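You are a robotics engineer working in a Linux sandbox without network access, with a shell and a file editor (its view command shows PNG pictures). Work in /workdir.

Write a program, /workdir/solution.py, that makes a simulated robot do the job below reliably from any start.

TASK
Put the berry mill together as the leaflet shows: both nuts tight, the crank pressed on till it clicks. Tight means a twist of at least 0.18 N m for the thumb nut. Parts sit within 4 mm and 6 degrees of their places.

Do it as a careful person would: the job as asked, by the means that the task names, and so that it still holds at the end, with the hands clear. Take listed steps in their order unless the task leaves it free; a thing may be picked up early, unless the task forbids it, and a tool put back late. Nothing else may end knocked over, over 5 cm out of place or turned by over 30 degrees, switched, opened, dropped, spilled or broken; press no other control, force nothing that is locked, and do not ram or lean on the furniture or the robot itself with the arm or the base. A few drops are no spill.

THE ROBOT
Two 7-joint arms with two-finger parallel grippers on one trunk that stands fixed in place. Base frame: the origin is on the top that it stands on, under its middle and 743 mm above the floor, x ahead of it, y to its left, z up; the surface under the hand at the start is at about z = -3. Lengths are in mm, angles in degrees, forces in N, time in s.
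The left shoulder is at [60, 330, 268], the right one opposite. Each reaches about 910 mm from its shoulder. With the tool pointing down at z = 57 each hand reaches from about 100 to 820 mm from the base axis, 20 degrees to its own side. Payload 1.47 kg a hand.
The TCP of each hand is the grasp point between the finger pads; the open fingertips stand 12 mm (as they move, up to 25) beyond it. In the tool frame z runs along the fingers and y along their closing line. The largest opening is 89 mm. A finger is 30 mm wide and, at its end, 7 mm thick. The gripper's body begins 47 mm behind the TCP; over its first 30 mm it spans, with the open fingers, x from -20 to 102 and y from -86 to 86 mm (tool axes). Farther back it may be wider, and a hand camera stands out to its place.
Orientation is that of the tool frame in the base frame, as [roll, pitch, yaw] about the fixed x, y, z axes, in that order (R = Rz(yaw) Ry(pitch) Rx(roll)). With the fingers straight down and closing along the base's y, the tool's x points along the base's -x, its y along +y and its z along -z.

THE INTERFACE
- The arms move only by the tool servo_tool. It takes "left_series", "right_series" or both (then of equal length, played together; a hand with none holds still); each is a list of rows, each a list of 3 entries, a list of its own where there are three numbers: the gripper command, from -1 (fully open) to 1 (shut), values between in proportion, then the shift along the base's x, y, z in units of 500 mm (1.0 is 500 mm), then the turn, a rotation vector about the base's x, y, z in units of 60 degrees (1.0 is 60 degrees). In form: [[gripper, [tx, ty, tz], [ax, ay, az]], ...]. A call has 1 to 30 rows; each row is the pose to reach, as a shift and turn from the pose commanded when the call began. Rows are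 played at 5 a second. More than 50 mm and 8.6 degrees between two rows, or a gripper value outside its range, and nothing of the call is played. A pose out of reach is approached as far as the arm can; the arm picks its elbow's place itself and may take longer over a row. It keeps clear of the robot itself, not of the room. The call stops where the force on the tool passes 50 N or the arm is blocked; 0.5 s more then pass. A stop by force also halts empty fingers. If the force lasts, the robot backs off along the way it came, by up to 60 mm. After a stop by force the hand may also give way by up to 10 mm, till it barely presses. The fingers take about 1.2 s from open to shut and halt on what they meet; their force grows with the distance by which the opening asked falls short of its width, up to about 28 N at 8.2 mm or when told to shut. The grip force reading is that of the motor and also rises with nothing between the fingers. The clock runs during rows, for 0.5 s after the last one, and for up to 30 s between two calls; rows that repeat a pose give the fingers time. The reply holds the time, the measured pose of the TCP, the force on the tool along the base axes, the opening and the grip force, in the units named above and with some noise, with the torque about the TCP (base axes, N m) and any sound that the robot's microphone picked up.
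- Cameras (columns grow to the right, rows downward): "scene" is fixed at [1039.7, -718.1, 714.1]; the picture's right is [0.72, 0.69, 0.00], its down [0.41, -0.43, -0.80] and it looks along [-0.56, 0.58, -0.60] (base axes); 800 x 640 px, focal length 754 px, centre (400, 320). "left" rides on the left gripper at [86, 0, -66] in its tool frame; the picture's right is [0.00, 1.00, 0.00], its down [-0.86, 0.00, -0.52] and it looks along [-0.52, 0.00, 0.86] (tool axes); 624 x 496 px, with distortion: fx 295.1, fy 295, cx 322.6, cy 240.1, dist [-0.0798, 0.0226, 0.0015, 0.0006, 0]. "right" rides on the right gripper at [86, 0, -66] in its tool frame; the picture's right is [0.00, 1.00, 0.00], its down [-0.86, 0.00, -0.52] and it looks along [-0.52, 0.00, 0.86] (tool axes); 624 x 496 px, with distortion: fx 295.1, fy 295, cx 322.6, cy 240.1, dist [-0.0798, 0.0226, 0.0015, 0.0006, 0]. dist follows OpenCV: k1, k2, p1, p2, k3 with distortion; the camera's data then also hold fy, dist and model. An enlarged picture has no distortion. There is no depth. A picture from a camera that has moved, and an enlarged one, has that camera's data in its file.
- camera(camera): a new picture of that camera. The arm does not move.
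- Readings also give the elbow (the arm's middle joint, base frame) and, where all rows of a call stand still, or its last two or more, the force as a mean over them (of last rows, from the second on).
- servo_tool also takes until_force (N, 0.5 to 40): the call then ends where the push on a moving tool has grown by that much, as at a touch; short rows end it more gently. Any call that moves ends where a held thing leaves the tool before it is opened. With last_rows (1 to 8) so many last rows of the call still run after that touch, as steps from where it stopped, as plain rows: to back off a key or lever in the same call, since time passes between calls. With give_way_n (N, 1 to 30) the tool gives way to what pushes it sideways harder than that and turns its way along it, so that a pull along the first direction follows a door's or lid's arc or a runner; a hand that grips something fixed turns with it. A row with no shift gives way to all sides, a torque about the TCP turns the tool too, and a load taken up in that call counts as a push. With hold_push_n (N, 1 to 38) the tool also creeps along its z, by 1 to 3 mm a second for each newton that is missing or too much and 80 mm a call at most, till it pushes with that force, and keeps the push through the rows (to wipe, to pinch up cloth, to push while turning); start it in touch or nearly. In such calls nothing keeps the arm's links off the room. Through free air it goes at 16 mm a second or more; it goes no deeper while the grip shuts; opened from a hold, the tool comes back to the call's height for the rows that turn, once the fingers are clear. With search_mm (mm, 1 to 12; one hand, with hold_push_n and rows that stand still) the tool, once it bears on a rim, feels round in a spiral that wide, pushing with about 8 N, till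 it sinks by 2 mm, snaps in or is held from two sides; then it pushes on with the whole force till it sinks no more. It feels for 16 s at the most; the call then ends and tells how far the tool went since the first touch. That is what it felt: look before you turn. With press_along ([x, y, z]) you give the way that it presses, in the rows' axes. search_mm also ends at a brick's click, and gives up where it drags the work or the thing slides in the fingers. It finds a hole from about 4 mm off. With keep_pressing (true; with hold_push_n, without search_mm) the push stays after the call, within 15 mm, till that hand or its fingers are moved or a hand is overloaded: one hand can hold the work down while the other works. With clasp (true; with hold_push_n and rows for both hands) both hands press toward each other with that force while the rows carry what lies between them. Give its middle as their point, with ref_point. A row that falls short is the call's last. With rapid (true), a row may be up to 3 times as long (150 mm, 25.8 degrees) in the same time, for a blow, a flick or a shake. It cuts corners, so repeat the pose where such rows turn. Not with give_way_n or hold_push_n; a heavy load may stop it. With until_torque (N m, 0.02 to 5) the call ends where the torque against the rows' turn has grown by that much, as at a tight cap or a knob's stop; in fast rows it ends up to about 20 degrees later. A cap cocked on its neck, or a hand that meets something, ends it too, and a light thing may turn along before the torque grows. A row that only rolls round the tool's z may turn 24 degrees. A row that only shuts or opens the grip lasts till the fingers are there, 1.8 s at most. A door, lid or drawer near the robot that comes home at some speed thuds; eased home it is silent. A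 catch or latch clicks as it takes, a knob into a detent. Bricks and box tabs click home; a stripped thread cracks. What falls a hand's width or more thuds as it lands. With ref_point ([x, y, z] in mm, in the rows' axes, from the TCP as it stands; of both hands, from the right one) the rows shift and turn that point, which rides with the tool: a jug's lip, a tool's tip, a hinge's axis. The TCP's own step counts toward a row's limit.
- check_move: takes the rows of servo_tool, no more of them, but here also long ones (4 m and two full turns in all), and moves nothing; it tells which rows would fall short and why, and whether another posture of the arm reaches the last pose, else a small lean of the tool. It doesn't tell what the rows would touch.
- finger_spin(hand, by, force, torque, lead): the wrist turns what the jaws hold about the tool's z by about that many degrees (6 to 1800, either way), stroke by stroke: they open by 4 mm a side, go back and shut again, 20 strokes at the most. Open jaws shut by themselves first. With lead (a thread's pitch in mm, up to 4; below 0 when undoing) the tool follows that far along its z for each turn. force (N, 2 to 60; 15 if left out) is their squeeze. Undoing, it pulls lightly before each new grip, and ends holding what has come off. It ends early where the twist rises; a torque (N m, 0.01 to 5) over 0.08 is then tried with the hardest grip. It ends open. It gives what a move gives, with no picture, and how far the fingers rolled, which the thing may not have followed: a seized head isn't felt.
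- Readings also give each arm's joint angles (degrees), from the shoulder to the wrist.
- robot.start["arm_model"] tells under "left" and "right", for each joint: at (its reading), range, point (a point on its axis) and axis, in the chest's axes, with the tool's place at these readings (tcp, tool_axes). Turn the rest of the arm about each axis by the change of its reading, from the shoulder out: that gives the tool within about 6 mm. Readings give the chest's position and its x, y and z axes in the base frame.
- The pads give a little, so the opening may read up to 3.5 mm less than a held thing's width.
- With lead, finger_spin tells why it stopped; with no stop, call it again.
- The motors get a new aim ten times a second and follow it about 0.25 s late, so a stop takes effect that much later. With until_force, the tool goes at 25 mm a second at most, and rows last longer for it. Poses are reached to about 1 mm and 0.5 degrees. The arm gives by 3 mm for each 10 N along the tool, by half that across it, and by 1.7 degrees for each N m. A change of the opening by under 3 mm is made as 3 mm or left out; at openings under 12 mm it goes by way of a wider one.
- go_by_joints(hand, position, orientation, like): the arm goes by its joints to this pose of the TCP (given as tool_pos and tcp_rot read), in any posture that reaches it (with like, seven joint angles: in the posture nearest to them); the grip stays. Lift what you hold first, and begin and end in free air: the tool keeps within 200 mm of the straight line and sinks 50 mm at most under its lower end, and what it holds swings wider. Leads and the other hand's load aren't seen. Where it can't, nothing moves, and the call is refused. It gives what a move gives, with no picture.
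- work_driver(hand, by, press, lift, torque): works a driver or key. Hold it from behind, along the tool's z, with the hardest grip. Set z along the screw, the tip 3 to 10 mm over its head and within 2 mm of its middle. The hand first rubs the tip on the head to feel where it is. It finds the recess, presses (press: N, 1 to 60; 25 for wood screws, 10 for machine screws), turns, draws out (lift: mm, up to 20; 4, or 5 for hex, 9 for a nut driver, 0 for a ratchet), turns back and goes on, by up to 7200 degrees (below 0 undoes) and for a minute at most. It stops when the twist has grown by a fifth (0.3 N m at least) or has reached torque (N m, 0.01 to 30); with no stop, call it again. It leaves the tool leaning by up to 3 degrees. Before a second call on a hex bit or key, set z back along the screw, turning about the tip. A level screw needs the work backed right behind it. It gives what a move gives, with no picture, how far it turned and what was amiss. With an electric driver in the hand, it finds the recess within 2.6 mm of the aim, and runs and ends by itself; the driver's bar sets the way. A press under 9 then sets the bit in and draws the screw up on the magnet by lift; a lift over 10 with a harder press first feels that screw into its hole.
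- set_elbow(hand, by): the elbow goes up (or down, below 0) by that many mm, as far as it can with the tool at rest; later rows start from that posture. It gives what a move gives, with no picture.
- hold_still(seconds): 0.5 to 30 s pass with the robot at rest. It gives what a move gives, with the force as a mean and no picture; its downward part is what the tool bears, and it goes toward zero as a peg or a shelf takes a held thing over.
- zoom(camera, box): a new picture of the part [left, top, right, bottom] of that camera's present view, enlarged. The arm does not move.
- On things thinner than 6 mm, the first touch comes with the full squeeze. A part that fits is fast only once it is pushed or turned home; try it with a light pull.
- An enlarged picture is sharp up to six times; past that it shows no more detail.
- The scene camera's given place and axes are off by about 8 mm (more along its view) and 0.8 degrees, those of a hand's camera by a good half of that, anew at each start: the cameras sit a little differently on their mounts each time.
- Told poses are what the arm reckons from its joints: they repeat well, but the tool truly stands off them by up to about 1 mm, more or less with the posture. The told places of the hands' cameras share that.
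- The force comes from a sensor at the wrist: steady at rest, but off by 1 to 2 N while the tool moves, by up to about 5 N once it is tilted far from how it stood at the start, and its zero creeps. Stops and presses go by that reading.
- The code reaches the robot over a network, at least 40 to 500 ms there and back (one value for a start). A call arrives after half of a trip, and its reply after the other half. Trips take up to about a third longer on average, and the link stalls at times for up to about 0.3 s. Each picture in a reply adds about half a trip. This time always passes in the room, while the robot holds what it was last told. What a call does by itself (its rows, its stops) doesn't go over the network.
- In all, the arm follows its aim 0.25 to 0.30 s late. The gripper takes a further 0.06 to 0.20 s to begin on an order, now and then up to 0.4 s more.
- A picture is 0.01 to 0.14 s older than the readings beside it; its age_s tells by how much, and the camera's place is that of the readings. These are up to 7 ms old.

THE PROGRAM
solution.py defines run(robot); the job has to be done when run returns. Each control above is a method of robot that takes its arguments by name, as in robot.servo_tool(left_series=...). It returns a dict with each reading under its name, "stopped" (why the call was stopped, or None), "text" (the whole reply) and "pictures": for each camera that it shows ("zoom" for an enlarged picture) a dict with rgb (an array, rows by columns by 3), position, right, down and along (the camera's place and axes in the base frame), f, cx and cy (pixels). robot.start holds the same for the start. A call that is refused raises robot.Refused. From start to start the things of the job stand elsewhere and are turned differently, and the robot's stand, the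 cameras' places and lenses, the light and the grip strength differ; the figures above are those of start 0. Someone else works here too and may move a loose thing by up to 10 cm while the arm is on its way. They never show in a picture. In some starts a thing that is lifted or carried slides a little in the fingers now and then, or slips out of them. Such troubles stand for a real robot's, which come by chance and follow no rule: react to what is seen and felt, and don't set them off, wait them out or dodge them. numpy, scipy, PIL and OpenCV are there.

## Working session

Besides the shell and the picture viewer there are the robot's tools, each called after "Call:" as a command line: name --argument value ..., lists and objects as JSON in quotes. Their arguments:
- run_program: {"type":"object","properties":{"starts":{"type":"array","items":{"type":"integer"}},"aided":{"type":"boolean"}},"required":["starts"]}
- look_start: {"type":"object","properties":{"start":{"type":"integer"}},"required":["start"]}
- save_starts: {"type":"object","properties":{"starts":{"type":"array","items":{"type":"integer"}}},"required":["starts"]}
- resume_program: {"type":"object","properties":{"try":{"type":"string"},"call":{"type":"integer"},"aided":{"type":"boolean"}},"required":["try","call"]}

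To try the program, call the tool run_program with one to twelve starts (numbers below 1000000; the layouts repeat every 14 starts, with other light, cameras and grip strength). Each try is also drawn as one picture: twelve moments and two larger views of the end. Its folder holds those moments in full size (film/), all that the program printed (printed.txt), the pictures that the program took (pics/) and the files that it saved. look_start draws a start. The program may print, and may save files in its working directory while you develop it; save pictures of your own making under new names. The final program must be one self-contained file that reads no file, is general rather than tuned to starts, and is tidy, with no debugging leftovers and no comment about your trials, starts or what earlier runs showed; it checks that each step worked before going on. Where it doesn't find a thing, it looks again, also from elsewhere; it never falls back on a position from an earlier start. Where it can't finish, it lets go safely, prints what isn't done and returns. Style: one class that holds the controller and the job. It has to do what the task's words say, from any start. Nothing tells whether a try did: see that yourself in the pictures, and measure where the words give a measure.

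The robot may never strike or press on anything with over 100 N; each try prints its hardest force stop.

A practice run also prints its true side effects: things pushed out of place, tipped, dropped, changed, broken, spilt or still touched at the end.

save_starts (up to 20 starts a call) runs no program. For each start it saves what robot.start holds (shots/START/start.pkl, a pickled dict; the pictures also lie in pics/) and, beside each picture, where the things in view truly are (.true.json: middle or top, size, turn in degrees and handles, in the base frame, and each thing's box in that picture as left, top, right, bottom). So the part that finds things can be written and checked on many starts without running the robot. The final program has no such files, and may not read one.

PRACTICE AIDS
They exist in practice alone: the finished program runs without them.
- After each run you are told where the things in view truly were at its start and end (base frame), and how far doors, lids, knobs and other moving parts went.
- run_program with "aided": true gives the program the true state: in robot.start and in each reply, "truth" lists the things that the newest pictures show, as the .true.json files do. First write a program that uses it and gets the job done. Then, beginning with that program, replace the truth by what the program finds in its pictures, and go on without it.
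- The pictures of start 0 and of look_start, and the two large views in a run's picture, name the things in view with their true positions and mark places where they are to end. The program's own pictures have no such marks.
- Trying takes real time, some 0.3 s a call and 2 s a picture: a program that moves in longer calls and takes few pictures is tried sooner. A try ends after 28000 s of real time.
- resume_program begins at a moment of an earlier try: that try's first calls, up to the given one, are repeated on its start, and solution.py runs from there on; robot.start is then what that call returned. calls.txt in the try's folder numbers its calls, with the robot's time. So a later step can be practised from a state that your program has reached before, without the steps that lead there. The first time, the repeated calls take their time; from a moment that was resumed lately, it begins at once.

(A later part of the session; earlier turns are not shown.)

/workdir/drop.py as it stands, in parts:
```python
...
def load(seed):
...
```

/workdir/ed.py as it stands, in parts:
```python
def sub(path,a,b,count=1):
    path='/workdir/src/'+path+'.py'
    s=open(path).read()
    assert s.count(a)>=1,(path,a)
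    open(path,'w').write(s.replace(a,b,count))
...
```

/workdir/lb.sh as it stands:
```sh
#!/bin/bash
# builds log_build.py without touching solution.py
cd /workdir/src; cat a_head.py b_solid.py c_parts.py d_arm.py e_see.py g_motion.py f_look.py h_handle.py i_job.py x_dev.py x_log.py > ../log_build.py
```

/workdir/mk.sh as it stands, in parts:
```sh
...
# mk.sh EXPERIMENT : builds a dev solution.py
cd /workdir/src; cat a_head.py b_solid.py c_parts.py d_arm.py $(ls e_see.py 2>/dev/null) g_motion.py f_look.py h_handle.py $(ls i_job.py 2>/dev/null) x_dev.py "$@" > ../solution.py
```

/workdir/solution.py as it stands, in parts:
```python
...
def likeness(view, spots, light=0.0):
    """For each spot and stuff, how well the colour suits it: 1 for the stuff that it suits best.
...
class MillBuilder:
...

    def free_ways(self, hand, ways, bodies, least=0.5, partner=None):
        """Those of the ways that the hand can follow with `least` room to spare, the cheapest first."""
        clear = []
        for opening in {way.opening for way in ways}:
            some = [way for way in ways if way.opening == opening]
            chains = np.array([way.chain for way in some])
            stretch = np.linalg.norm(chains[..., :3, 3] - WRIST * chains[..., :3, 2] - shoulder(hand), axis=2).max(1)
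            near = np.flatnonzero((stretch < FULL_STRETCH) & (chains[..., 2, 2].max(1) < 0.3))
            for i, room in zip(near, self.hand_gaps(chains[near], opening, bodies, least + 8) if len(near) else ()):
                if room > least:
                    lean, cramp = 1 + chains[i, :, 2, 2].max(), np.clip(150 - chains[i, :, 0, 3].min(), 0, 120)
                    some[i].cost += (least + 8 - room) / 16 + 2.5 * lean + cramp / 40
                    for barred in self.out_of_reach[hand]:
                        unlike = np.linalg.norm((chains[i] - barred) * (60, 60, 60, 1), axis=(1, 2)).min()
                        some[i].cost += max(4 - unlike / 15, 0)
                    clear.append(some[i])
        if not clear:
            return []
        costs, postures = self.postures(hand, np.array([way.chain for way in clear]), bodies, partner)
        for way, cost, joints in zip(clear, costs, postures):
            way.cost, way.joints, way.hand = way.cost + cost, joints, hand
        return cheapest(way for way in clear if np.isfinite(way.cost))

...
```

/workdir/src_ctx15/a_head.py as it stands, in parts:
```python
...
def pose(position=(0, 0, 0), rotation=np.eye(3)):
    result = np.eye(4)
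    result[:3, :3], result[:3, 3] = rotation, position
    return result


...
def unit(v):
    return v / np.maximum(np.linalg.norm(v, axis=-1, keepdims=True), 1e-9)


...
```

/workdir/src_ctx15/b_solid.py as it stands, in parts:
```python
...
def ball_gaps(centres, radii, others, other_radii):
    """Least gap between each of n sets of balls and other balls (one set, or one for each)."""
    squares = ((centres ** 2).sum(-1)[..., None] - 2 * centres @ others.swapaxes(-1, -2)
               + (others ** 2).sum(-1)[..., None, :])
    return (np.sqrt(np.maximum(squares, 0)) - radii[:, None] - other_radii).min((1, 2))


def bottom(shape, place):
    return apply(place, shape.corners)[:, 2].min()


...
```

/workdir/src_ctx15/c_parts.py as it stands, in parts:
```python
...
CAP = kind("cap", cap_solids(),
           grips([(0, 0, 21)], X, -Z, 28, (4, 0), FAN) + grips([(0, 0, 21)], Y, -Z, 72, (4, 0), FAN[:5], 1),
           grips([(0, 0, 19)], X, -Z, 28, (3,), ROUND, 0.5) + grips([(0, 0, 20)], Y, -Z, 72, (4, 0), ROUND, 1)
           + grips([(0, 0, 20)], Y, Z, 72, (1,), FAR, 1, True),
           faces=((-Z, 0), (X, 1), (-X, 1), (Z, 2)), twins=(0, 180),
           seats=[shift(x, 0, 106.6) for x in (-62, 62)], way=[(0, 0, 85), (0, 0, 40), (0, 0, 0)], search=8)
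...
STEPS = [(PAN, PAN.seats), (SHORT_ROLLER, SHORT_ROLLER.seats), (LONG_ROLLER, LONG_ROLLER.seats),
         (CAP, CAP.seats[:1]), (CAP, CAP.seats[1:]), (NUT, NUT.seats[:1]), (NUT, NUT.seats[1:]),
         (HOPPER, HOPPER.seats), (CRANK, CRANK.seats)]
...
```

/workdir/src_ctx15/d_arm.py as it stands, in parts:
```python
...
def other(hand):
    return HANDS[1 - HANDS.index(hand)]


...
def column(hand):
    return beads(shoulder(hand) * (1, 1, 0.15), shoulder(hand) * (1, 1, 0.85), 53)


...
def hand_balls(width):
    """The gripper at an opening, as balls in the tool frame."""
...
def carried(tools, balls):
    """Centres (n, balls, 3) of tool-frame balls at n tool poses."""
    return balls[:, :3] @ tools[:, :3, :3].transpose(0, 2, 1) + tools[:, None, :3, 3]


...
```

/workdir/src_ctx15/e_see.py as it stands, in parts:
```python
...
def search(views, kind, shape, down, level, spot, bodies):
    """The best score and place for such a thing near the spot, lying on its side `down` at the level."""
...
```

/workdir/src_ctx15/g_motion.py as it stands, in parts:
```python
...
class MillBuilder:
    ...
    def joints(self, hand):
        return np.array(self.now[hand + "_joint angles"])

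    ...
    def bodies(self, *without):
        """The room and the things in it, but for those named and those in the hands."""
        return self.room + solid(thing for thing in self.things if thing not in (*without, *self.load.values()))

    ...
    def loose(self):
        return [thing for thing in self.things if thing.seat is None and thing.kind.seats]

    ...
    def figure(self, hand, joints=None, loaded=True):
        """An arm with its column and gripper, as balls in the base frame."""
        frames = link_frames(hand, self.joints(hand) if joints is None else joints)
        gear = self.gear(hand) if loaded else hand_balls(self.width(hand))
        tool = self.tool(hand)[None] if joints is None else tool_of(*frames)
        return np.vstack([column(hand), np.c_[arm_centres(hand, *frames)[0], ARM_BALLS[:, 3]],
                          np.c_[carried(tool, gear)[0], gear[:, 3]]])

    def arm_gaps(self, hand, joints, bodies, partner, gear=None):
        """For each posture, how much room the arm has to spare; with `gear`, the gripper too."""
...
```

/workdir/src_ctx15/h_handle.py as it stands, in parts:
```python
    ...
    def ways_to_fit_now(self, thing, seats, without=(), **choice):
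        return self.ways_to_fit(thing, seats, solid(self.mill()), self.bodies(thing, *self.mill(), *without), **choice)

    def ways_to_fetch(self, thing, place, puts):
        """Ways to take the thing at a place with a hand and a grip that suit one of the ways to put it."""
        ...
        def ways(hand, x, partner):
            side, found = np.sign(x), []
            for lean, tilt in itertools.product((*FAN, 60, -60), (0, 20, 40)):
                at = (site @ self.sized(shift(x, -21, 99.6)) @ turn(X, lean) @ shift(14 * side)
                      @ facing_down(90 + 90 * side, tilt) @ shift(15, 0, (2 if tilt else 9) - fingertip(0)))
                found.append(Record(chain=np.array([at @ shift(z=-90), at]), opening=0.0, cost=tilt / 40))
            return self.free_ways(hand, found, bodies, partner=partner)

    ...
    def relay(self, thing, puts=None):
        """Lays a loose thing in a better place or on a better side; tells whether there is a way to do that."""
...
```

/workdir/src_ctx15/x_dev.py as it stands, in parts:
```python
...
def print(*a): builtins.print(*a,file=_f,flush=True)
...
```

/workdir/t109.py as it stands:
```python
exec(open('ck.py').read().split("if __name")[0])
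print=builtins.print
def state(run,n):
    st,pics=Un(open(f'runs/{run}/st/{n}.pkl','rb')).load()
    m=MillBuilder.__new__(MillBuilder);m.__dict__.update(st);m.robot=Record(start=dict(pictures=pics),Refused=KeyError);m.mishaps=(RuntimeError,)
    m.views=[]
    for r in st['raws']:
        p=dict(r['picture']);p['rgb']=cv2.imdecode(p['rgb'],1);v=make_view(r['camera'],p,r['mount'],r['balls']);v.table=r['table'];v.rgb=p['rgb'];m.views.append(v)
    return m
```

Call:
run_program --starts '[3150,3151,3152,3153,3154,3155,3156]'

```text
start 3150: the program ran to its end; ended at 991 s after 441 calls; force stops 0; side effects: none; picture: runs/066_start3150/film.png
truly, at the start (base frame, mm): mill frame middle [406.0, 66.0, 64.0], turned -68.0 degrees; juice pan middle [608.0, -75.0, 14.0], turned 23.0 degrees; long-shafted roller middle [179.0, -104.0, 22.0], turned -105.0 degrees; short-shafted roller middle [183.0, -36.0, 22.0], turned -105.0 degrees; bearing cap middle [406.0, -130.0, 10.0], turned 32.0 degrees; bearing cap middle [146.0, 101.0, 10.0], turned -63.0 degrees; wooden hopper middle [829.0, -193.0, 39.0], turned -172.0 degrees; thumb nut middle [47.0, 247.0, 5.0], turned -119.0 degrees; thumb nut middle [201.0, 201.0, 5.0], turned 113.0 degrees; crank middle [664.0, 87.0, 8.0], turned -1.0 degrees; leaflet middle [367.0, 331.0, 130.0], turned -4.0 degrees; roller cradle middle [174.0, -70.0, 7.0], turned -15.0 degrees
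truly, at the end (base frame, mm): mill frame middle [406.0, 66.0, 64.0], turned -68.0 degrees; juice pan middle [390.0, 61.0, 28.0], turned -68.0 degrees; long-shafted roller middle [392.0, 47.0, 91.0], turned -158.0 degrees; short-shafted roller middle [424.0, 75.0, 91.0], turned 22.0 degrees; bearing cap middle [384.0, 119.0, 110.0], turned 112.0 degrees; bearing cap middle [428.0, 13.0, 110.0], turned -68.0 degrees; wooden hopper middle [406.0, 66.0, 133.0], turned -68.0 degrees; thumb nut middle [428.0, 12.0, 131.0], turned -116.0 degrees; crank middle [432.0, -50.0, 61.0], turned 24.0 degrees
The mill is put together.

start 3151: the program ran to its end; ended at 721 s after 439 calls; force stops 0; side effects: none; picture: runs/066_start3151/film.png
truly, at the start (base frame, mm): mill frame middle [244.0, 314.0, 67.0], turned -94.0 degrees; juice pan middle [155.0, 69.0, 16.0], turned -151.0 degrees; long-shafted roller middle [355.0, 517.0, 25.0], turned -163.0 degrees; short-shafted roller middle [417.0, 551.0, 25.0], turned -163.0 degrees; bearing cap middle [401.0, 161.0, 13.0], turned 166.0 degrees; bearing cap middle [106.0, 477.0, 13.0], turned 139.0 degrees; wooden hopper middle [286.0, -164.0, 42.0], turned 142.0 degrees; thumb nut middle [515.0, 546.0, 7.0], turned -178.0 degrees; thumb nut middle [399.0, 259.0, 7.0], turned 128.0 degrees; crank middle [546.0, 14.0, 10.0], turned -108.0 degrees; roller cradle middle [382.0, 540.0, 9.0], turned -73.0 degrees; leaflet middle [636.0, 297.0, 125.0], turned -89.0 degrees
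truly, at the end (base frame, mm): mill frame middle [347.0, 165.0, 67.0], turned -73.0 degrees; juice pan middle [331.0, 160.0, 30.0], turned -73.0 degrees; long-shafted roller middle [332.0, 145.0, 94.0], turned -163.0 degrees; short-shafted roller middle [366.0, 172.0, 94.0], turned 17.0 degrees; bearing cap middle [329.0, 221.0, 114.0], turned -73.0 degrees; bearing cap middle [251.0, 336.0, 13.0], turned -121.0 degrees; wooden hopper middle [286.0, -164.0, 42.0], turned 142.0 degrees; thumb nut middle [515.0, 546.0, 7.0], turned -178.0 degrees; thumb nut middle [445.0, 225.0, 7.0], turned 108.0 degrees; crank middle [546.0, 14.0, 10.0], turned -108.0 degrees; roller cradle middle [383.0, 541.0, 9.0], turned -73.0 degrees
Trouble: the cap has slipped out of the fingers.
Trouble: the open fingers do not get round the cap.
Trouble: no hand finds a free way to the work.
Trouble: the cap has slipped out of the fingers.
Trouble: the open fingers do not get round the cap.
Trouble: the open fingers do not get round the cap.
Trouble: the open fingers do not get round the cap.
Trouble: the open fingers do not get round the cap.
Trouble: the open fingers do not get round the cap.
Trouble: the open fingers do not get round the cap.
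Trouble: the open fingers do not get round the cap.
Trouble: the open fingers do not get round the cap.
Trouble: the open fingers do not get round the cap.
Trouble: the open fingers do not get round the cap.
Giving up: a step keeps failing.
Not done: fitting the cap, fitting the nut, fitting the nut, fitting the hopper, fitting the crank.

start 3152: the program ran to its end; ended at 1052 s after 446 calls; force stops 0; side effects: none; picture: runs/066_start3152/film.png
truly, at the start (base frame, mm): mill frame middle [482.0, -92.0, 63.0], turned 94.0 degrees; juice pan middle [342.0, 125.0, 10.0], turned -15.0 degrees; long-shafted roller middle [755.0, 61.0, 19.0], turned 53.0 degrees; short-shafted roller middle [723.0, -5.0, 19.0], turned 53.0 degrees; bearing cap middle [668.0, -223.0, 6.0], turned 8.0 degrees; bearing cap middle [749.0, -131.0, 6.0], turned 136.0 degrees; wooden hopper middle [136.0, 7.0, 37.0], turned 175.0 degrees; thumb nut middle [650.0, -309.0, 1.0], turned 115.0 degrees; thumb nut middle [676.0, -134.0, 1.0], turned 77.0 degrees; crank middle [270.0, -92.0, 4.0], turned 169.0 degrees; leaflet middle [535.0, -443.0, 118.0], turned 175.0 degrees
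truly, at the end (base frame, mm): mill frame middle [482.0, -92.0, 63.0], turned 94.0 degrees; juice pan middle [499.0, -91.0, 25.0], turned 94.0 degrees; long-shafted roller middle [501.0, -77.0, 92.0], turned 5.0 degrees; short-shafted roller middle [461.0, -95.0, 92.0], turned 4.0 degrees; bearing cap middle [487.0, -153.0, 112.0], turned -86.0 degrees; bearing cap middle [477.0, -30.0, 112.0], turned 94.0 degrees; wooden hopper middle [482.0, -91.0, 137.0], turned 94.0 degrees; thumb nut middle [477.0, -30.0, 134.0], turned -47.0 degrees; thumb nut middle [486.0, -153.0, 134.0], turned -111.0 degrees; crank middle [493.0, 34.0, 60.0], turned 4.0 degrees
The mill is put together.

start 3153: the program ran to its end; ended at 1347 s after 660 calls; force stops 0; side effects: none; picture: runs/066_start3153/film.png
truly, at the start (base frame, mm): mill frame middle [427.0, 68.0, 59.0], turned 50.0 degrees; juice pan middle [138.0, 161.0, 9.0], turned 24.0 degrees; long-shafted roller middle [545.0, 431.0, 18.0], turned 154.0 degrees; short-shafted roller middle [612.0, 414.0, 18.0], turned 154.0 degrees; bearing cap middle [553.0, 212.0, 5.0], turned 30.0 degrees; bearing cap middle [313.0, 350.0, 5.0], turned -37.0 degrees; wooden hopper middle [95.0, -130.0, 35.0], turned -169.0 degrees; thumb nut middle [571.0, 563.0, 0.0], turned -45.0 degrees; thumb nut middle [689.0, 211.0, 0.0], turned -51.0 degrees; crank middle [229.0, -34.0, 3.0], turned -125.0 degrees; roller cradle middle [580.0, 430.0, 2.0], turned -116.0 degrees; leaflet middle [725.0, 39.0, 118.0], turned -134.0 degrees
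truly, at the end (base frame, mm): mill frame middle [379.0, 108.0, 59.0], turned 45.0 degrees; juice pan middle [391.0, 96.0, 23.0], turned 45.0 degrees; long-shafted roller middle [401.0, 103.0, 87.0], turned -45.0 degrees; short-shafted roller middle [365.0, 123.0, 87.0], turned 135.0 degrees; bearing cap middle [337.0, 67.0, 106.0], turned 45.0 degrees; bearing cap middle [421.0, 149.0, 106.0], turned 44.0 degrees; wooden hopper middle [379.0, 108.0, 129.0], turned -135.0 degrees; thumb nut middle [420.0, 149.0, 127.0], turned -61.0 degrees; thumb nut middle [337.0, 67.0, 127.0], turned -25.0 degrees; crank middle [476.0, 178.0, 56.0], turned -48.0 degrees
Trouble: the cap has slipped out of the fingers.
Trouble: the cap is not where it was.
Trouble: the cap has slipped out of the fingers.
Trouble: the cap has slipped out of the fingers.
Trouble: the cap has slipped out of the fingers.
Trouble: the nut has slipped out of the fingers.
The mill is put together.

start 3154: the program ran to its end; ended at 1028 s after 433 calls; force stops 0; side effects: none; picture: runs/066_start3154/film.png
truly, at the start (base frame, mm): mill frame middle [390.0, -177.0, 69.0], turned 30.0 degrees; juice pan middle [418.0, -416.0, 16.0], turned -27.0 degrees; long-shafted roller middle [140.0, -88.0, 25.0], turned -114.0 degrees; short-shafted roller middle [155.0, -17.0, 25.0], turned -114.0 degrees; bearing cap middle [317.0, 168.0, 13.0], turned -113.0 degrees; bearing cap middle [271.0, -2.0, 13.0], turned 38.0 degrees; wooden hopper middle [565.0, -656.0, 43.0], turned -133.0 degrees; thumb nut middle [292.0, 54.0, 7.0], turned -59.0 degrees; thumb nut middle [218.0, 144.0, 7.0], turned -16.0 degrees; crank middle [511.0, -287.0, 10.0], turned -54.0 degrees;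 leaflet middle [648.0, -6.0, 129.0], turned -45.0 degrees
truly, at the end (base frame, mm): mill frame middle [388.0, -177.0, 69.0], turned 31.0 degrees; juice pan middle [396.0, -193.0, 31.0], turned 31.0 degrees; long-shafted roller middle [410.0, -189.0, 97.0], turned -59.0 degrees; short-shafted roller middle [378.0, -160.0, 97.0], turned 120.0 degrees; bearing cap middle [442.0, -146.0, 117.0], turned -149.0 degrees; bearing cap middle [336.0, -208.0, 117.0], turned 31.0 degrees; wooden hopper middle [389.0, -178.0, 141.0], turned -150.0 degrees; thumb nut middle [336.0, -208.0, 138.0], turned 69.0 degrees; thumb nut middle [441.0, -146.0, 138.0], turned 46.0 degrees; crank middle [505.0, -133.0, 66.0], turned 121.0 degrees
Trouble: the pan is not where it was.
The mill is put together.

start 3155: the program ran to its end; ended at 1192 s after 473 calls; force stops 0; side effects: none; picture: runs/066_start3155/film.png
truly, at the start (base frame, mm): mill frame middle [481.0, 83.0, 67.0], turned -165.0 degrees; juice pan middle [638.0, -198.0, 14.0], turned 61.0 degrees; long-shafted roller middle [237.0, -124.0, 23.0], turned -78.0 degrees; short-shafted roller middle [207.0, -57.0, 23.0], turned -78.0 degrees; bearing cap middle [474.0, -147.0, 10.0], turned -91.0 degrees; bearing cap middle [211.0, 90.0, 10.0], turned 61.0 degrees; wooden hopper middle [900.0, 121.0, 41.0], turned -137.0 degrees; thumb nut middle [424.0, 221.0, 5.0], turned -57.0 degrees; thumb nut middle [280.0, 162.0, 5.0], turned 53.0 degrees; crank middle [695.0, 223.0, 8.0], turned 5.0 degrees; leaflet middle [411.0, 362.0, 134.0], turned 2.0 degrees; roller cradle middle [215.0, -94.0, 7.0], turned 12.0 degrees
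truly, at the end (base frame, mm): mill frame middle [570.0, 46.0, 67.0], turned -157.0 degrees; juice pan middle [563.0, 62.0, 29.0], turned -158.0 degrees; long-shafted roller middle [550.0, 60.0, 96.0], turned 113.0 degrees; short-shafted roller middle [580.0, 27.0, 96.0], turned -67.0 degrees; bearing cap middle [628.0, 69.0, 116.0], turned -157.0 degrees; bearing cap middle [514.0, 23.0, 116.0], turned 23.0 degrees; wooden hopper middle [570.0, 45.0, 141.0], turned -157.0 degrees; thumb nut middle [627.0, 70.0, 138.0], turned -132.0 degrees; thumb nut middle [513.0, 22.0, 138.0], turned -49.0 degrees; crank middle [447.0, 17.0, 64.0], turned -66.0 degrees
The mill is put together.

start 3156: the program ran to its end; ended at 1286 s after 468 calls; force stops 0; side effects: none; picture: runs/066_start3156/film.png
truly, at the start (base frame, mm): mill frame middle [319.0, 249.0, 61.0], turned 177.0 degrees; juice pan middle [176.0, -64.0, 8.0], turned -81.0 degrees; long-shafted roller middle [215.0, 503.0, 17.0], turned 167.0 degrees; short-shafted roller middle [288.0, 501.0, 17.0], turned 167.0 degrees; bearing cap middle [552.0, 439.0, 4.0], turned -122.0 degrees; bearing cap middle [101.0, 147.0, 4.0], turned -169.0 degrees; wooden hopper middle [427.0, -263.0, 35.0], turned 88.0 degrees; thumb nut middle [312.0, 390.0, -1.0], turned -174.0 degrees; thumb nut middle [410.0, 447.0, -1.0], turned 15.0 degrees; crank middle [383.0, -45.0, 1.0], turned -59.0 degrees; leaflet middle [568.0, 132.0, 131.0], turned -87.0 degrees; roller cradle middle [251.0, 509.0, 0.0], turned -103.0 degrees
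truly, at the end (base frame, mm): mill frame middle [331.0, 109.0, 61.0], turned 151.0 degrees; juice pan middle [340.0, 124.0, 23.0], turned 150.0 degrees; long-shafted roller middle [329.0, 133.0, 89.0], turned 61.0 degrees; short-shafted roller middle [319.0, 92.0, 89.0], turned 61.0 degrees; bearing cap middle [383.0, 80.0, 109.0], turned 151.0 degrees; bearing cap middle [278.0, 139.0, 109.0], turned 152.0 degrees; wooden hopper middle [331.0, 109.0, 133.0], turned -30.0 degrees; thumb nut middle [277.0, 139.0, 130.0], turned -149.0 degrees; thumb nut middle [384.0, 79.0, 130.0], turned -17.0 degrees; crank middle [233.0, 187.0, 58.0], turned -119.0 degrees; roller cradle middle [252.0, 509.0, 0.0], turned -103.0 degrees
The mill is put together.
```

View /workdir/runs/066_start3151/film.png

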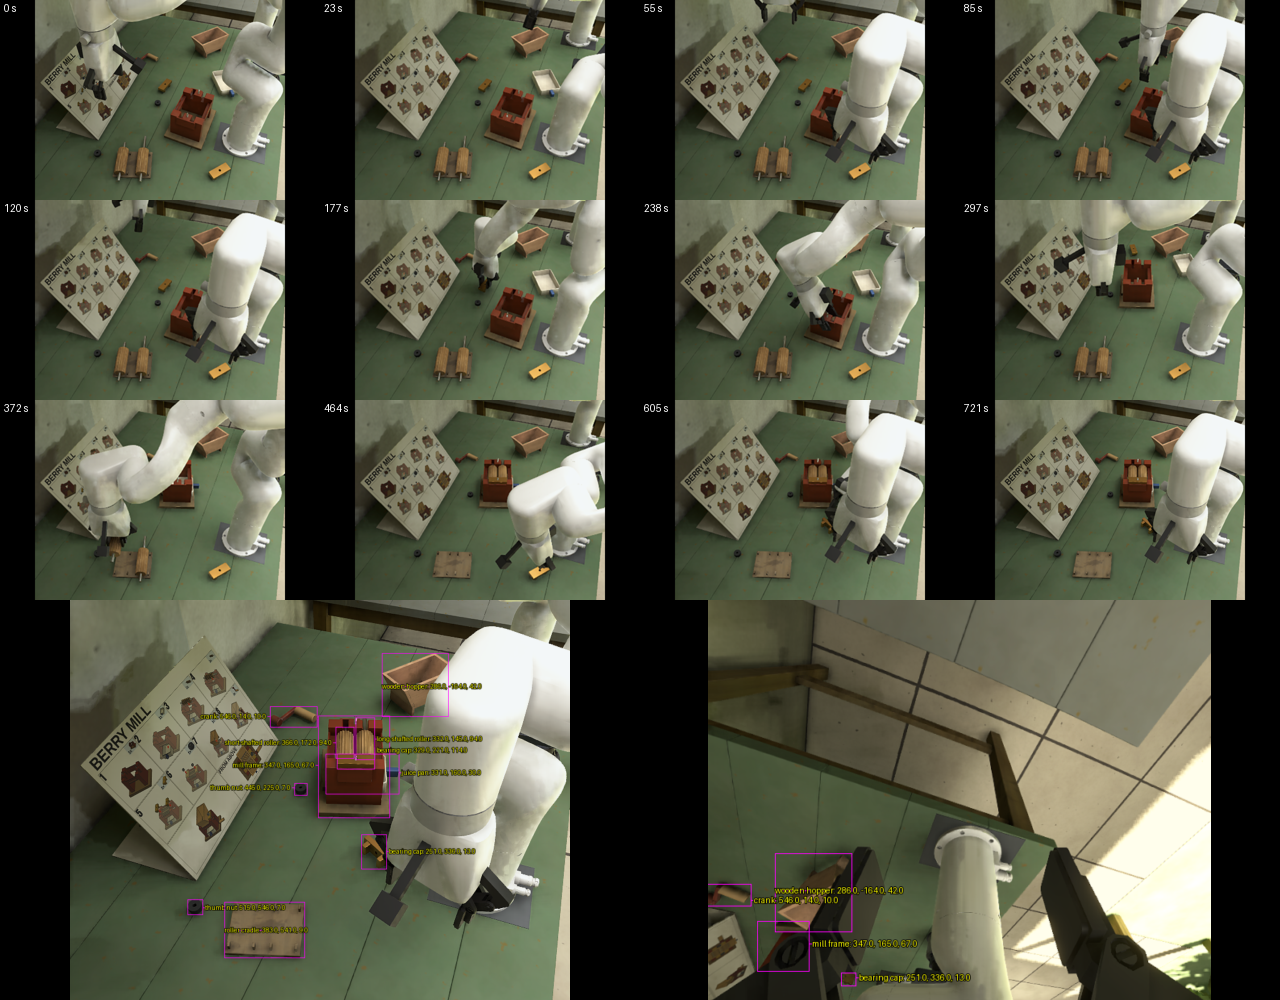

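```bash
cd /workdir && ls runs/066_start3151 runs/066_start3150/film; ls runs/066_start3151/pics | wc -l; ls runs/066_start3151/pics | tail -12; sed -n 262,330p runs/066_start3151/calls.txt | awk '{printf "%s:%s:%s ", $1,$2,substr($4,1,4)}'; cat res.sh; sed -n 1,62p src/x_dev.py | grep -n "resume\|def " | cut -c1-200
```

```text
runs/066_start3150/film:
00_0s.png
01_36s.png
02_59s.png
03_113s.png
04_168s.png
05_214s.png
06_300s.png
07_372s.png
08_543s.png
09_765s.png
10_858s.png
11_991s.png

runs/066_start3151:
calls.txt
film
film.png
pics
printed.txt
solution.py
338
469_zoom.json
469_zoom.png
470_zoom.json
470_zoom.png
472_zoom.json
472_zoom.png
476_zoom.json
476_zoom.png
477_zoom.json
477_zoom.png
479_zoom.json
479_zoom.png
262:445.7:zoom 263:447.7:serv 264:447.8:zoom 265:448.0:zoom 266:449.3:serv 267:453.1:serv 268:454.6:serv 269:455.6:serv 270:457.6:serv 271:459.2:serv 272:459.3:zoom 273:461.8:serv 274:463.6:go_b 275:463.7:zoom 276:463.8:zoom 277:465.3:serv 278:465.4:zoom 279:468.6:serv 280:468.7:zoom 281:471.4:serv 282:473.1:serv 283:475.5:serv 284:475.5:zoom 285:475.7:zoom 286:475.8:zoom 287:480.3:go_b 288:482.7:go_b 289:484.3:go_b 290:485.9:go_b 291:486.0:zoom 292:488.3:go_b 293:489.9:go_b 294:492.2:go_b 295:495.2:go_b 296:498.2:go_b 297:498.3:zoom 298:499.6:zoom 299:499.8:zoom 300:503.2:go_b 301:505.5:go_b 302:505.6:zoom 303:513.3:serv 304:516.2:go_b 305:516.2:zoom 306:516.4:zoom 307:517.9:serv 308:518.0:zoom 309:521.2:serv 310:521.3:zoom 311:525.2:serv 312:526.8:serv 313:529.2:serv 314:529.3:zoom 315:532.7:go_b 316:535.1:go_b 317:536.4:go_b 318:537.6:serv 319:540.6:serv 320:542.3:serv 321:543.3:serv 322:545.3:serv 323:546.9:serv 324:547.0:zoom 325:550.4:go_b 326:552.6:go_b 327:554.9:go_b 328:557.7:serv 329:566.9:go_b 330:568.4:go_b #!/bin/bash
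# res.sh RUN_startS CALL [FIRST_STEP] [LAST_STEP] : dev build that resumes from st/CALL.pkl
cd /workdir; ./mk.sh x_log.py $EXTRA; cat >> solution.py <<F

def run(robot):
    st,pics=Un(open('/workdir/runs/$1/st/$2.pkl','rb')).load()
    m=Log(robot);now=m.now;raws=st.pop('raws',[]);m.__dict__.update(st);m.now=now;robot.start['pictures']=pics;m.t0=time.time();M.append(m);m.lastraw=dict(truth=None);m.tstep=now['time_s']
    try:
        if not m.keep_clear or ${3:-0}<0: m.persist(m.place_frame,attempts=5)
        for kind,seats in STEPS[max(${3:-0},0):${4:-99}]: m.persist(m.fit,kind,seats)
        if ${4:-99}>9: m.persist(m.press_crank,attempts=4);m.stand_clear();print('The mill is put together.')
    except Exception: print(traceback.format_exc());builtins.print('CRASH')
    m.stamp('end')
F
4:def print(*a): builtins.print(*a,file=_f,flush=True)
6:def true_place(t,s,z0):
15:    def __init__(s,robot):
19:    def call(s,control,**k):
27:    def look(s,camera,*a):
30:    def truth(s,T):
39:    def of(s,k): return [t for t in s.things if t.kind is k]
40:    def shot(s,h,tag,box=None):
44:    def zoomat(s,h,tag,P,rad):
51:    def tour(s,h,tag,P,rad,views):
58:    def alltruth(s):
```

```bash
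cd /workdir && sed -n 330,440p runs/066_start3151/calls.txt | awk '{printf "%s:%s:%s ", $1,$2,substr($4,1,2)}'; echo; python - <<'E'
import json,glob,numpy as np,cv2
fs=sorted(glob.glob('runs/066_start3151/pics/*.json'))[-26:]
for f in fs[-14:]:
    j=json.load(open(f));print(f[-14:-10],np.round(j['position']),np.round(j['along'],2),np.round(j['right'],2))
ims=[cv2.resize(cv2.imread(f[:-4]+'png'),(312,248)) for f in fs[-8:]]
cv2.imwrite('v/a.png',np.vstack([np.hstack(ims[:4]),np.hstack(ims[4:])]))
E
```

```text
330:568.4:go 331:570.0:go 332:571.5:go 333:572.6:go 334:572.7:zo 335:572.9:zo 336:574.0:se 337:574.0:zo 338:574.9:se 339:575.7:se 340:588.4:go 341:590.2:go 342:593.4:go 343:593.4:zo 344:593.6:zo 345:594.9:se 346:595.0:zo 347:598.2:se 348:598.3:zo 349:601.2:se 350:602.8:se 351:604.7:se 352:605.7:se 353:605.8:zo 354:605.9:zo 355:606.1:zo 356:609.2:zo 357:609.4:zo 358:612.2:go 359:614.5:go 360:616.2:go 361:617.9:go 362:617.9:zo 363:625.1:se 364:631.7:go 365:633.9:go 366:635.2:go 367:637.3:go 368:637.4:zo 369:637.5:zo 370:639.6:se 371:639.7:zo 372:640.7:se 373:642.3:se 374:645.4:go 375:645.5:zo 376:645.6:zo 377:646.9:se 378:647.0:zo 379:648.2:se 380:649.6:se 381:652.4:go 382:652.6:zo 383:652.8:zo 384:654.1:se 385:654.1:zo 386:655.4:se 387:656.9:se 388:659.7:go 389:659.8:zo 390:659.9:zo 391:661.2:se 392:661.3:zo 393:662.4:se 394:663.8:se 395:666.9:go 396:667.0:zo 397:667.1:zo 398:668.4:se 399:668.4:zo 400:669.6:se 401:671.0:se 402:674.0:go 403:674.0:zo 404:674.2:zo 405:675.5:se 406:675.6:zo 407:676.8:se 408:678.2:se 409:681.4:go 410:681.5:zo 411:681.6:zo 412:682.9:se 413:683.0:zo 414:684.2:se 415:685.6:se 416:688.4:go 417:688.5:zo 418:688.6:zo 419:689.9:se 420:690.0:zo 421:691.2:se 422:692.6:se 423:695.6:go 424:695.6:zo 425:695.8:zo 426:697.1:se 427:697.1:zo 428:698.5:se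 429:699.9:se 430:702.9:go 431:703.0:zo 432:703.1:zo 433:704.4:se 434:704.5:zo 435:705.8:se 436:707.1:se 437:717.0:go 438:719.1:go 439:721.0:go 
/449 [219. 285. 196.] [ 0.12  0.21 -0.97] [ 0.86 -0.52 -0.  ]
/451 [226. 297. 175.] [ 0.13  0.2  -0.97] [ 0.86 -0.52  0.01]
/455 [219. 285. 196.] [ 0.12  0.21 -0.97] [ 0.86 -0.52 -0.  ]
/456 [219. 285. 196.] [ 0.12  0.21 -0.97] [ 0.86 -0.52 -0.  ]
/458 [226. 297. 175.] [ 0.12  0.21 -0.97] [ 0.86 -0.52 -0.  ]
/462 [218. 285. 196.] [ 0.13  0.21 -0.97] [ 0.86 -0.51  0.  ]
/463 [218. 285. 196.] [ 0.13  0.21 -0.97] [ 0.86 -0.51  0.  ]
/465 [226. 297. 174.] [ 0.13  0.2  -0.97] [ 0.85 -0.52  0.  ]
/469 [218. 283. 199.] [ 0.12  0.2  -0.97] [ 0.86 -0.52 -0.  ]
/470 [217. 283. 199.] [ 0.12  0.2  -0.97] [ 0.86 -0.52 -0.  ]
/472 [223. 295. 176.] [ 0.13  0.21 -0.97] [ 0.86 -0.52  0.  ]
/476 [219. 285. 196.] [ 0.12  0.21 -0.97] [ 0.86 -0.52 -0.  ]
/477 [219. 285. 196.] [ 0.12  0.21 -0.97] [ 0.86 -0.52 -0.  ]
/479 [226. 297. 175.] [ 0.13  0.2  -0.97] [ 0.85 -0.52  0.  ]
```

View /workdir/v/a.png

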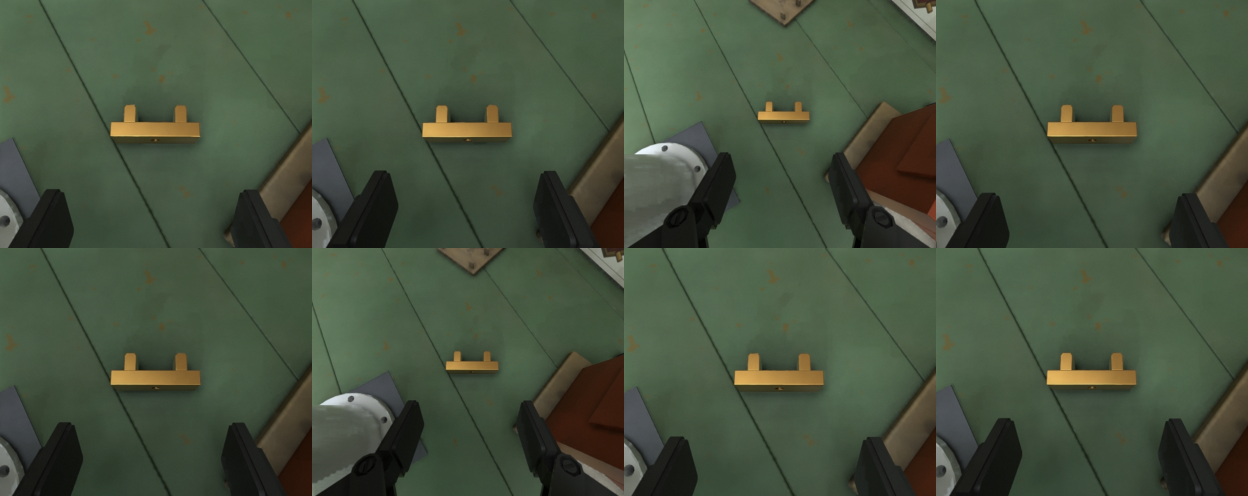

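```bash
cd /workdir && python - <<'E'
from ed import *
sub('h_handle','''                if room > least:
                    lean, cramp = 1 + chains[i, :, 2, 2].max(), np.clip(150 - chains[i, :, 0, 3].min(), 0, 120)
                    some[i].cost += (least + 8 - room) / 16 + 2.5 * lean + cramp / 40
                    for barred in self.out_of_reach[hand]:
                        unlike = np.linalg.norm((chains[i] - barred) * (60, 60, 60, 1), axis=(1, 2)).min()
                        some[i].cost += max(4 - unlike / 15, 0)
                    clear.append(some[i])
''','''                failures = self.failures_near(hand, chains[i])
                if room > least and failures < 1.75:
                    lean, cramp = 1 + chains[i, :, 2, 2].max(), np.clip(150 - chains[i, :, 0, 3].min(), 0, 120)
                    some[i].cost += (least + 8 - room) / 16 + 2.5 * lean + cramp / 40 + 4 * failures
                    clear.append(some[i])
''')
sub('h_handle','''    def free_ways(self''','''    def failures_near(self, hand, chain):
        """How often the hand has failed to get to a pose like one of the chain's, weighed by the likeness."""
        return sum(max(1 - np.linalg.norm((chain - barred) * (1, 1, 1, 1 / 60), axis=(1, 2)).min(), 0)
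                   for barred in self.out_of_reach[hand])

    def free_ways(self''')
E
./mk.sh x_log.py; python -c "import ast;ast.parse(open('solution.py').read())"; python - <<'E'
import cv2
im=cv2.imread('/workdir/runs/066_start3150/film.png');cv2.imwrite('/workdir/v/a.png',im[600:])
E
```

```text
(no output)
```

View /workdir/v/a.png

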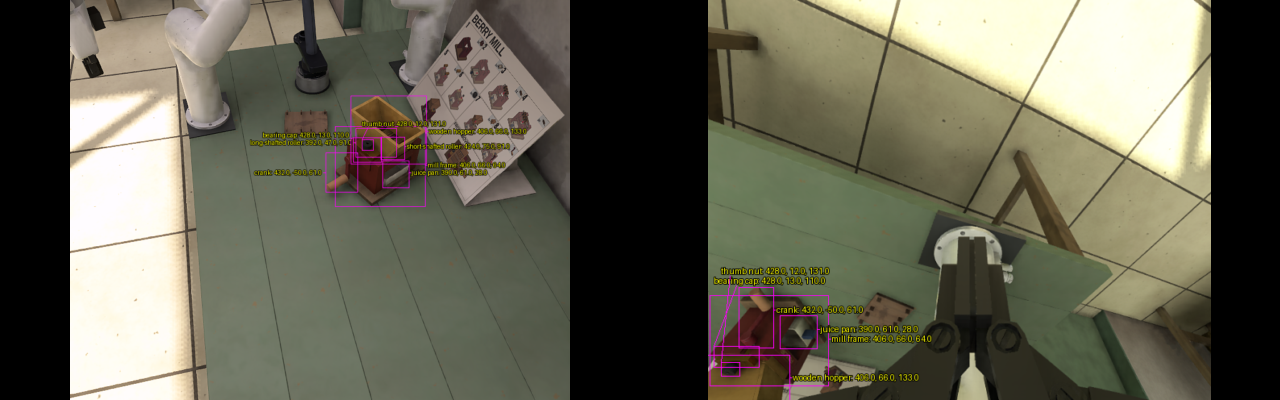

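Call:
run_program --starts '[3151,3153]' --aided true

```text
start 3151: the program ran to its end; ended at 1185 s after 550 calls; force stops 0; side effects: none; picture: runs/067_start3151/film.png
truly, at the start (base frame, mm): mill frame middle [244.0, 314.0, 67.0], turned -94.0 degrees; juice pan middle [155.0, 69.0, 16.0], turned -151.0 degrees; long-shafted roller middle [355.0, 517.0, 25.0], turned -163.0 degrees; short-shafted roller middle [417.0, 551.0, 25.0], turned -163.0 degrees; bearing cap middle [401.0, 161.0, 13.0], turned 166.0 degrees; bearing cap middle [106.0, 477.0, 13.0], turned 139.0 degrees; wooden hopper middle [286.0, -164.0, 42.0], turned 142.0 degrees; thumb nut middle [515.0, 546.0, 7.0], turned -178.0 degrees; thumb nut middle [399.0, 259.0, 7.0], turned 128.0 degrees; crank middle [546.0, 14.0, 10.0], turned -108.0 degrees; roller cradle middle [382.0, 540.0, 9.0], turned -73.0 degrees; leaflet middle [636.0, 297.0, 125.0], turned -89.0 degrees
truly, at the end (base frame, mm): mill frame middle [346.0, 166.0, 67.0], turned -73.0 degrees; juice pan middle [330.0, 161.0, 30.0], turned -73.0 degrees; long-shafted roller middle [330.0, 148.0, 94.0], turned -163.0 degrees; short-shafted roller middle [365.0, 172.0, 94.0], turned 16.0 degrees; bearing cap middle [329.0, 222.0, 114.0], turned -73.0 degrees; bearing cap middle [362.0, 110.0, 114.0], turned 107.0 degrees; wooden hopper middle [346.0, 166.0, 137.0], turned -73.0 degrees; thumb nut middle [329.0, 222.0, 134.0], turned -23.0 degrees; thumb nut middle [363.0, 109.0, 134.0], turned -77.0 degrees; crank middle [361.0, 46.0, 64.0], turned 20.0 degrees; roller cradle middle [383.0, 540.0, 9.0], turned -73.0 degrees

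start 3153: the program ran to its end; ended at 1258 s after 600 calls; force stops 0; side effects: none; picture: runs/067_start3153/film.png
truly, at the start (base frame, mm): mill frame middle [427.0, 68.0, 59.0], turned 50.0 degrees; juice pan middle [138.0, 161.0, 9.0], turned 24.0 degrees; long-shafted roller middle [545.0, 431.0, 18.0], turned 154.0 degrees; short-shafted roller middle [612.0, 414.0, 18.0], turned 154.0 degrees; bearing cap middle [553.0, 212.0, 5.0], turned 30.0 degrees; bearing cap middle [313.0, 350.0, 5.0], turned -37.0 degrees; wooden hopper middle [95.0, -130.0, 35.0], turned -169.0 degrees; thumb nut middle [571.0, 563.0, 0.0], turned -45.0 degrees; thumb nut middle [689.0, 211.0, 0.0], turned -51.0 degrees; crank middle [229.0, -34.0, 3.0], turned -125.0 degrees; roller cradle middle [580.0, 430.0, 2.0], turned -116.0 degrees; leaflet middle [725.0, 39.0, 118.0], turned -134.0 degrees
truly, at the end (base frame, mm): mill frame middle [375.0, 112.0, 59.0], turned 48.0 degrees; juice pan middle [387.0, 101.0, 23.0], turned 47.0 degrees; long-shafted roller middle [398.0, 108.0, 87.0], turned 138.0 degrees; short-shafted roller middle [361.0, 126.0, 87.0], turned 138.0 degrees; bearing cap middle [335.0, 69.0, 106.0], turned 47.0 degrees; bearing cap middle [415.0, 156.0, 106.0], turned -132.0 degrees; wooden hopper middle [375.0, 113.0, 129.0], turned -132.0 degrees; thumb nut middle [414.0, 156.0, 127.0], turned -53.0 degrees; thumb nut middle [335.0, 69.0, 127.0], turned -21.0 degrees; crank middle [469.0, 187.0, 56.0], turned -61.0 degrees
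```

```bash
cd /workdir && cp final_v5.py solution.py; for s in 3151 3153; do echo "== $s"; grep -E "^(LAY|SHORT|Trouble|Giving|Not done|examine|Traceback|.*Error|The mill)" runs/067_start$s/dev.txt | sed -E 's/ yaw [-0-9.]+//' | cut -c1-100 | awk '/^examine/{n++; if(n>3) next} !/^examine/{n=0} {print}' | head -30; done; python - <<'E'
import json,glob,numpy as np,cv2
fs=sorted(glob.glob('runs/066_start3150/pics/*.png'))
ims=[cv2.resize(cv2.imread(f),(312,248)) for f in fs[-14:-10]]
cv2.imwrite('v/a.png',np.hstack(ims))
E
```

```text
== 3151
LAY cap [445. -90.  -2.] [0. 0. 1.]
Trouble: the nut is not where it was.
examine #19 nut 0.33 err [-5.2  5.2 -1.7] tilt 0 up [ 0. -0.  1.] bottom 0.0
examine #23 nut 0.28 err [-9.3  4.5  2.8] tilt 0 up [-0. -1.  0.] bottom -0.1
examine #27 nut 0.34 err [-258.1 -645.6   -1.4] tilt 0 up [ 0. -0. -1.] bottom 0.3
LAY pan [181. -56.  -2.] [0. 0. 1.]
The mill is put together.
== 3153
examine #14 frame 0.82 at [376.7 115.6  58.4] up [-0. -0.  1.] bottom -0.4
Trouble: the nut has slipped out of the fingers.
examine #71 nut 0.80 at [353.9 607.   -1.5] up [-0.  0. -1.] bottom -0.3
Trouble: the nut is not where it was.
examine #76 nut 0.87 at [655.5 251.3  -1.1] up [0. 0. 1.] bottom 0.2
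LAY nut [361. 319.   3.] [ 0. -1.  0.]
Trouble: the nut has slipped out of the fingers.
examine #97 nut 0.72 err [-0.5  0.2 -1.2] tilt 90 up [ 0. -1.  0.] bottom -0.5
LAY nut [269. 231.   3.] [ 0. -1.  0.]
LAY nut [265. 225.  -8.] [0. 0. 1.]
Trouble: the nut has slipped out of the fingers.
examine #110 nut 0.74 err [-0.5 -0.  -0.7] tilt 90 up [-0. -1.  0.] bottom -0.0
LAY nut [269. 231.   3.] [ 0. -1.  0.]
LAY nut [265. 225.  -8.] [0. 0. 1.]
The mill is put together.
```

View /workdir/v/a.png

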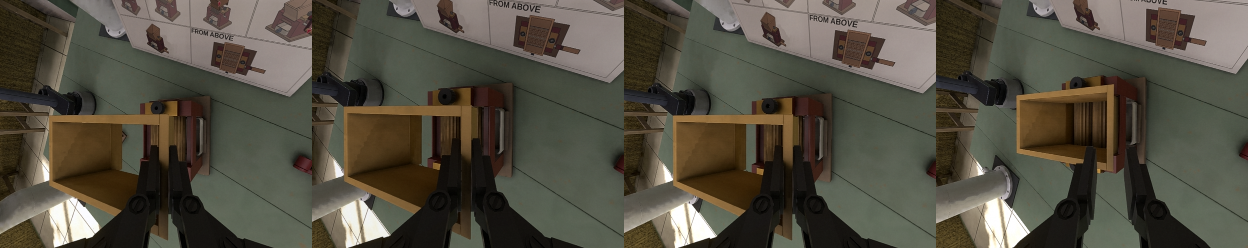

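```bash
cd /workdir && export OMP_NUM_THREADS=1 OPENBLAS_NUM_THREADS=1; ./lb.sh; grep "^== fit cap" runs/067_start3151/dev.txt | cut -c1-50; cat > t120.py <<'E'
exec(open('t109.py').read())
import re,time
np.set_printoptions(suppress=True,precision=2,linewidth=150)
n=[int(re.search(r'call (\d+)',l)[1]) for l in open('runs/067_start3151/dev.txt') if l.startswith('== fit cap')][1]
m=state('067_start3151',n)
cap=[t for t in m.loose() if t.kind is CAP][0]
y=unit(np.array([.86,-.52,0]));z=unit(np.array([-.52,-.86,0]));R=np.c_[np.cross(y,z),y,z]
cap.place=pose((251,336,13),R)@pose(-cap.shape.middle);cap.place[2,3]+=m.table-bottom(cap.shape,cap.place)
def take(ways):
    w=ways[0];col=column(other(w.hand));b=hand_balls(w.opening)
    print('take',w.hand,'cost %.1f'%w.cost,'open %.0f'%w.opening,w.chain[3][:3,2],w.chain[3][:3,1],'col gap',ball_gaps(carried(w.chain[:4],b),b[:,3],col[:,:3],col[:,3]),
      'arm',m.arm_gaps(w.hand,w.joints[:4],m.bodies(),m.figure(other(w.hand),m.rest[other(w.hand)])))
    m.out_of_reach[w.hand]+=[w.chain[3]]*2
m.take=take
m.lay=lambda w:print('   lay',w.path.goal[:3,3],w.path.goal[2,:3])
puts=m.ways_to_fit_now(cap,STEPS[4][1],[cap])
for k in range(5):
    t=time.time();print(len(m.ways_to_fetch(cap,cap.place,puts)),m.relay(cap,puts),'%.0fs'%(time.time()-t))
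E
python t120.py
```

```text
== fit cap | call 287 t 498.0 real 497 sim 375 cpu
== fit cap | call 310 t 528.0 real 528 sim 404 cpu
take left cost 1.7 open 89 [-0.26 -0.43 -0.87] [ 0.86 -0.52  0.  ] col gap [670.78 641.29 624.13 612.06] arm [28. 28. 28. 28.]
   lay [271.3  370.91  11.32] [-1.  0.  0.]
0 True 8s
take left cost 2.6 open 89 [-0.26 -0.43 -0.87] [-0.86  0.52  0.  ] col gap [640.3  611.03 594.17 582.23] arm [28. 28. 28. 28.]
   lay [271.3  370.91  11.32] [-1.  0.  0.]
0 True 4s
take left cost 5.7 open 89 [-0.45 -0.74 -0.5 ] [-0.86  0.52  0.  ] col gap [724.27 673.19 643.28 622.15] arm [28. 28. 28. 28.]
   lay [271.3  370.91  11.32] [-1.  0.  0.]
0 True 8s
take left cost 9.0 open 89 [-0.18 -0.29 -0.94] [-0.86  0.52  0.  ] col gap [610.82 590.75 579.26 571.02] arm [28. 28. 28. 28.]
   lay [271.3  349.09  11.32] [-1.  0.  0.]
0 True 12s
take left cost 8.1 open 89 [-0.18 -0.29 -0.94] [ 0.86 -0.52  0.  ] col gap [661.   640.87 629.11 620.98] arm [28. 28. 28. 28.]
   lay [271.3  370.91  11.32] [-1.  0.  0.]
0 True 11s
```

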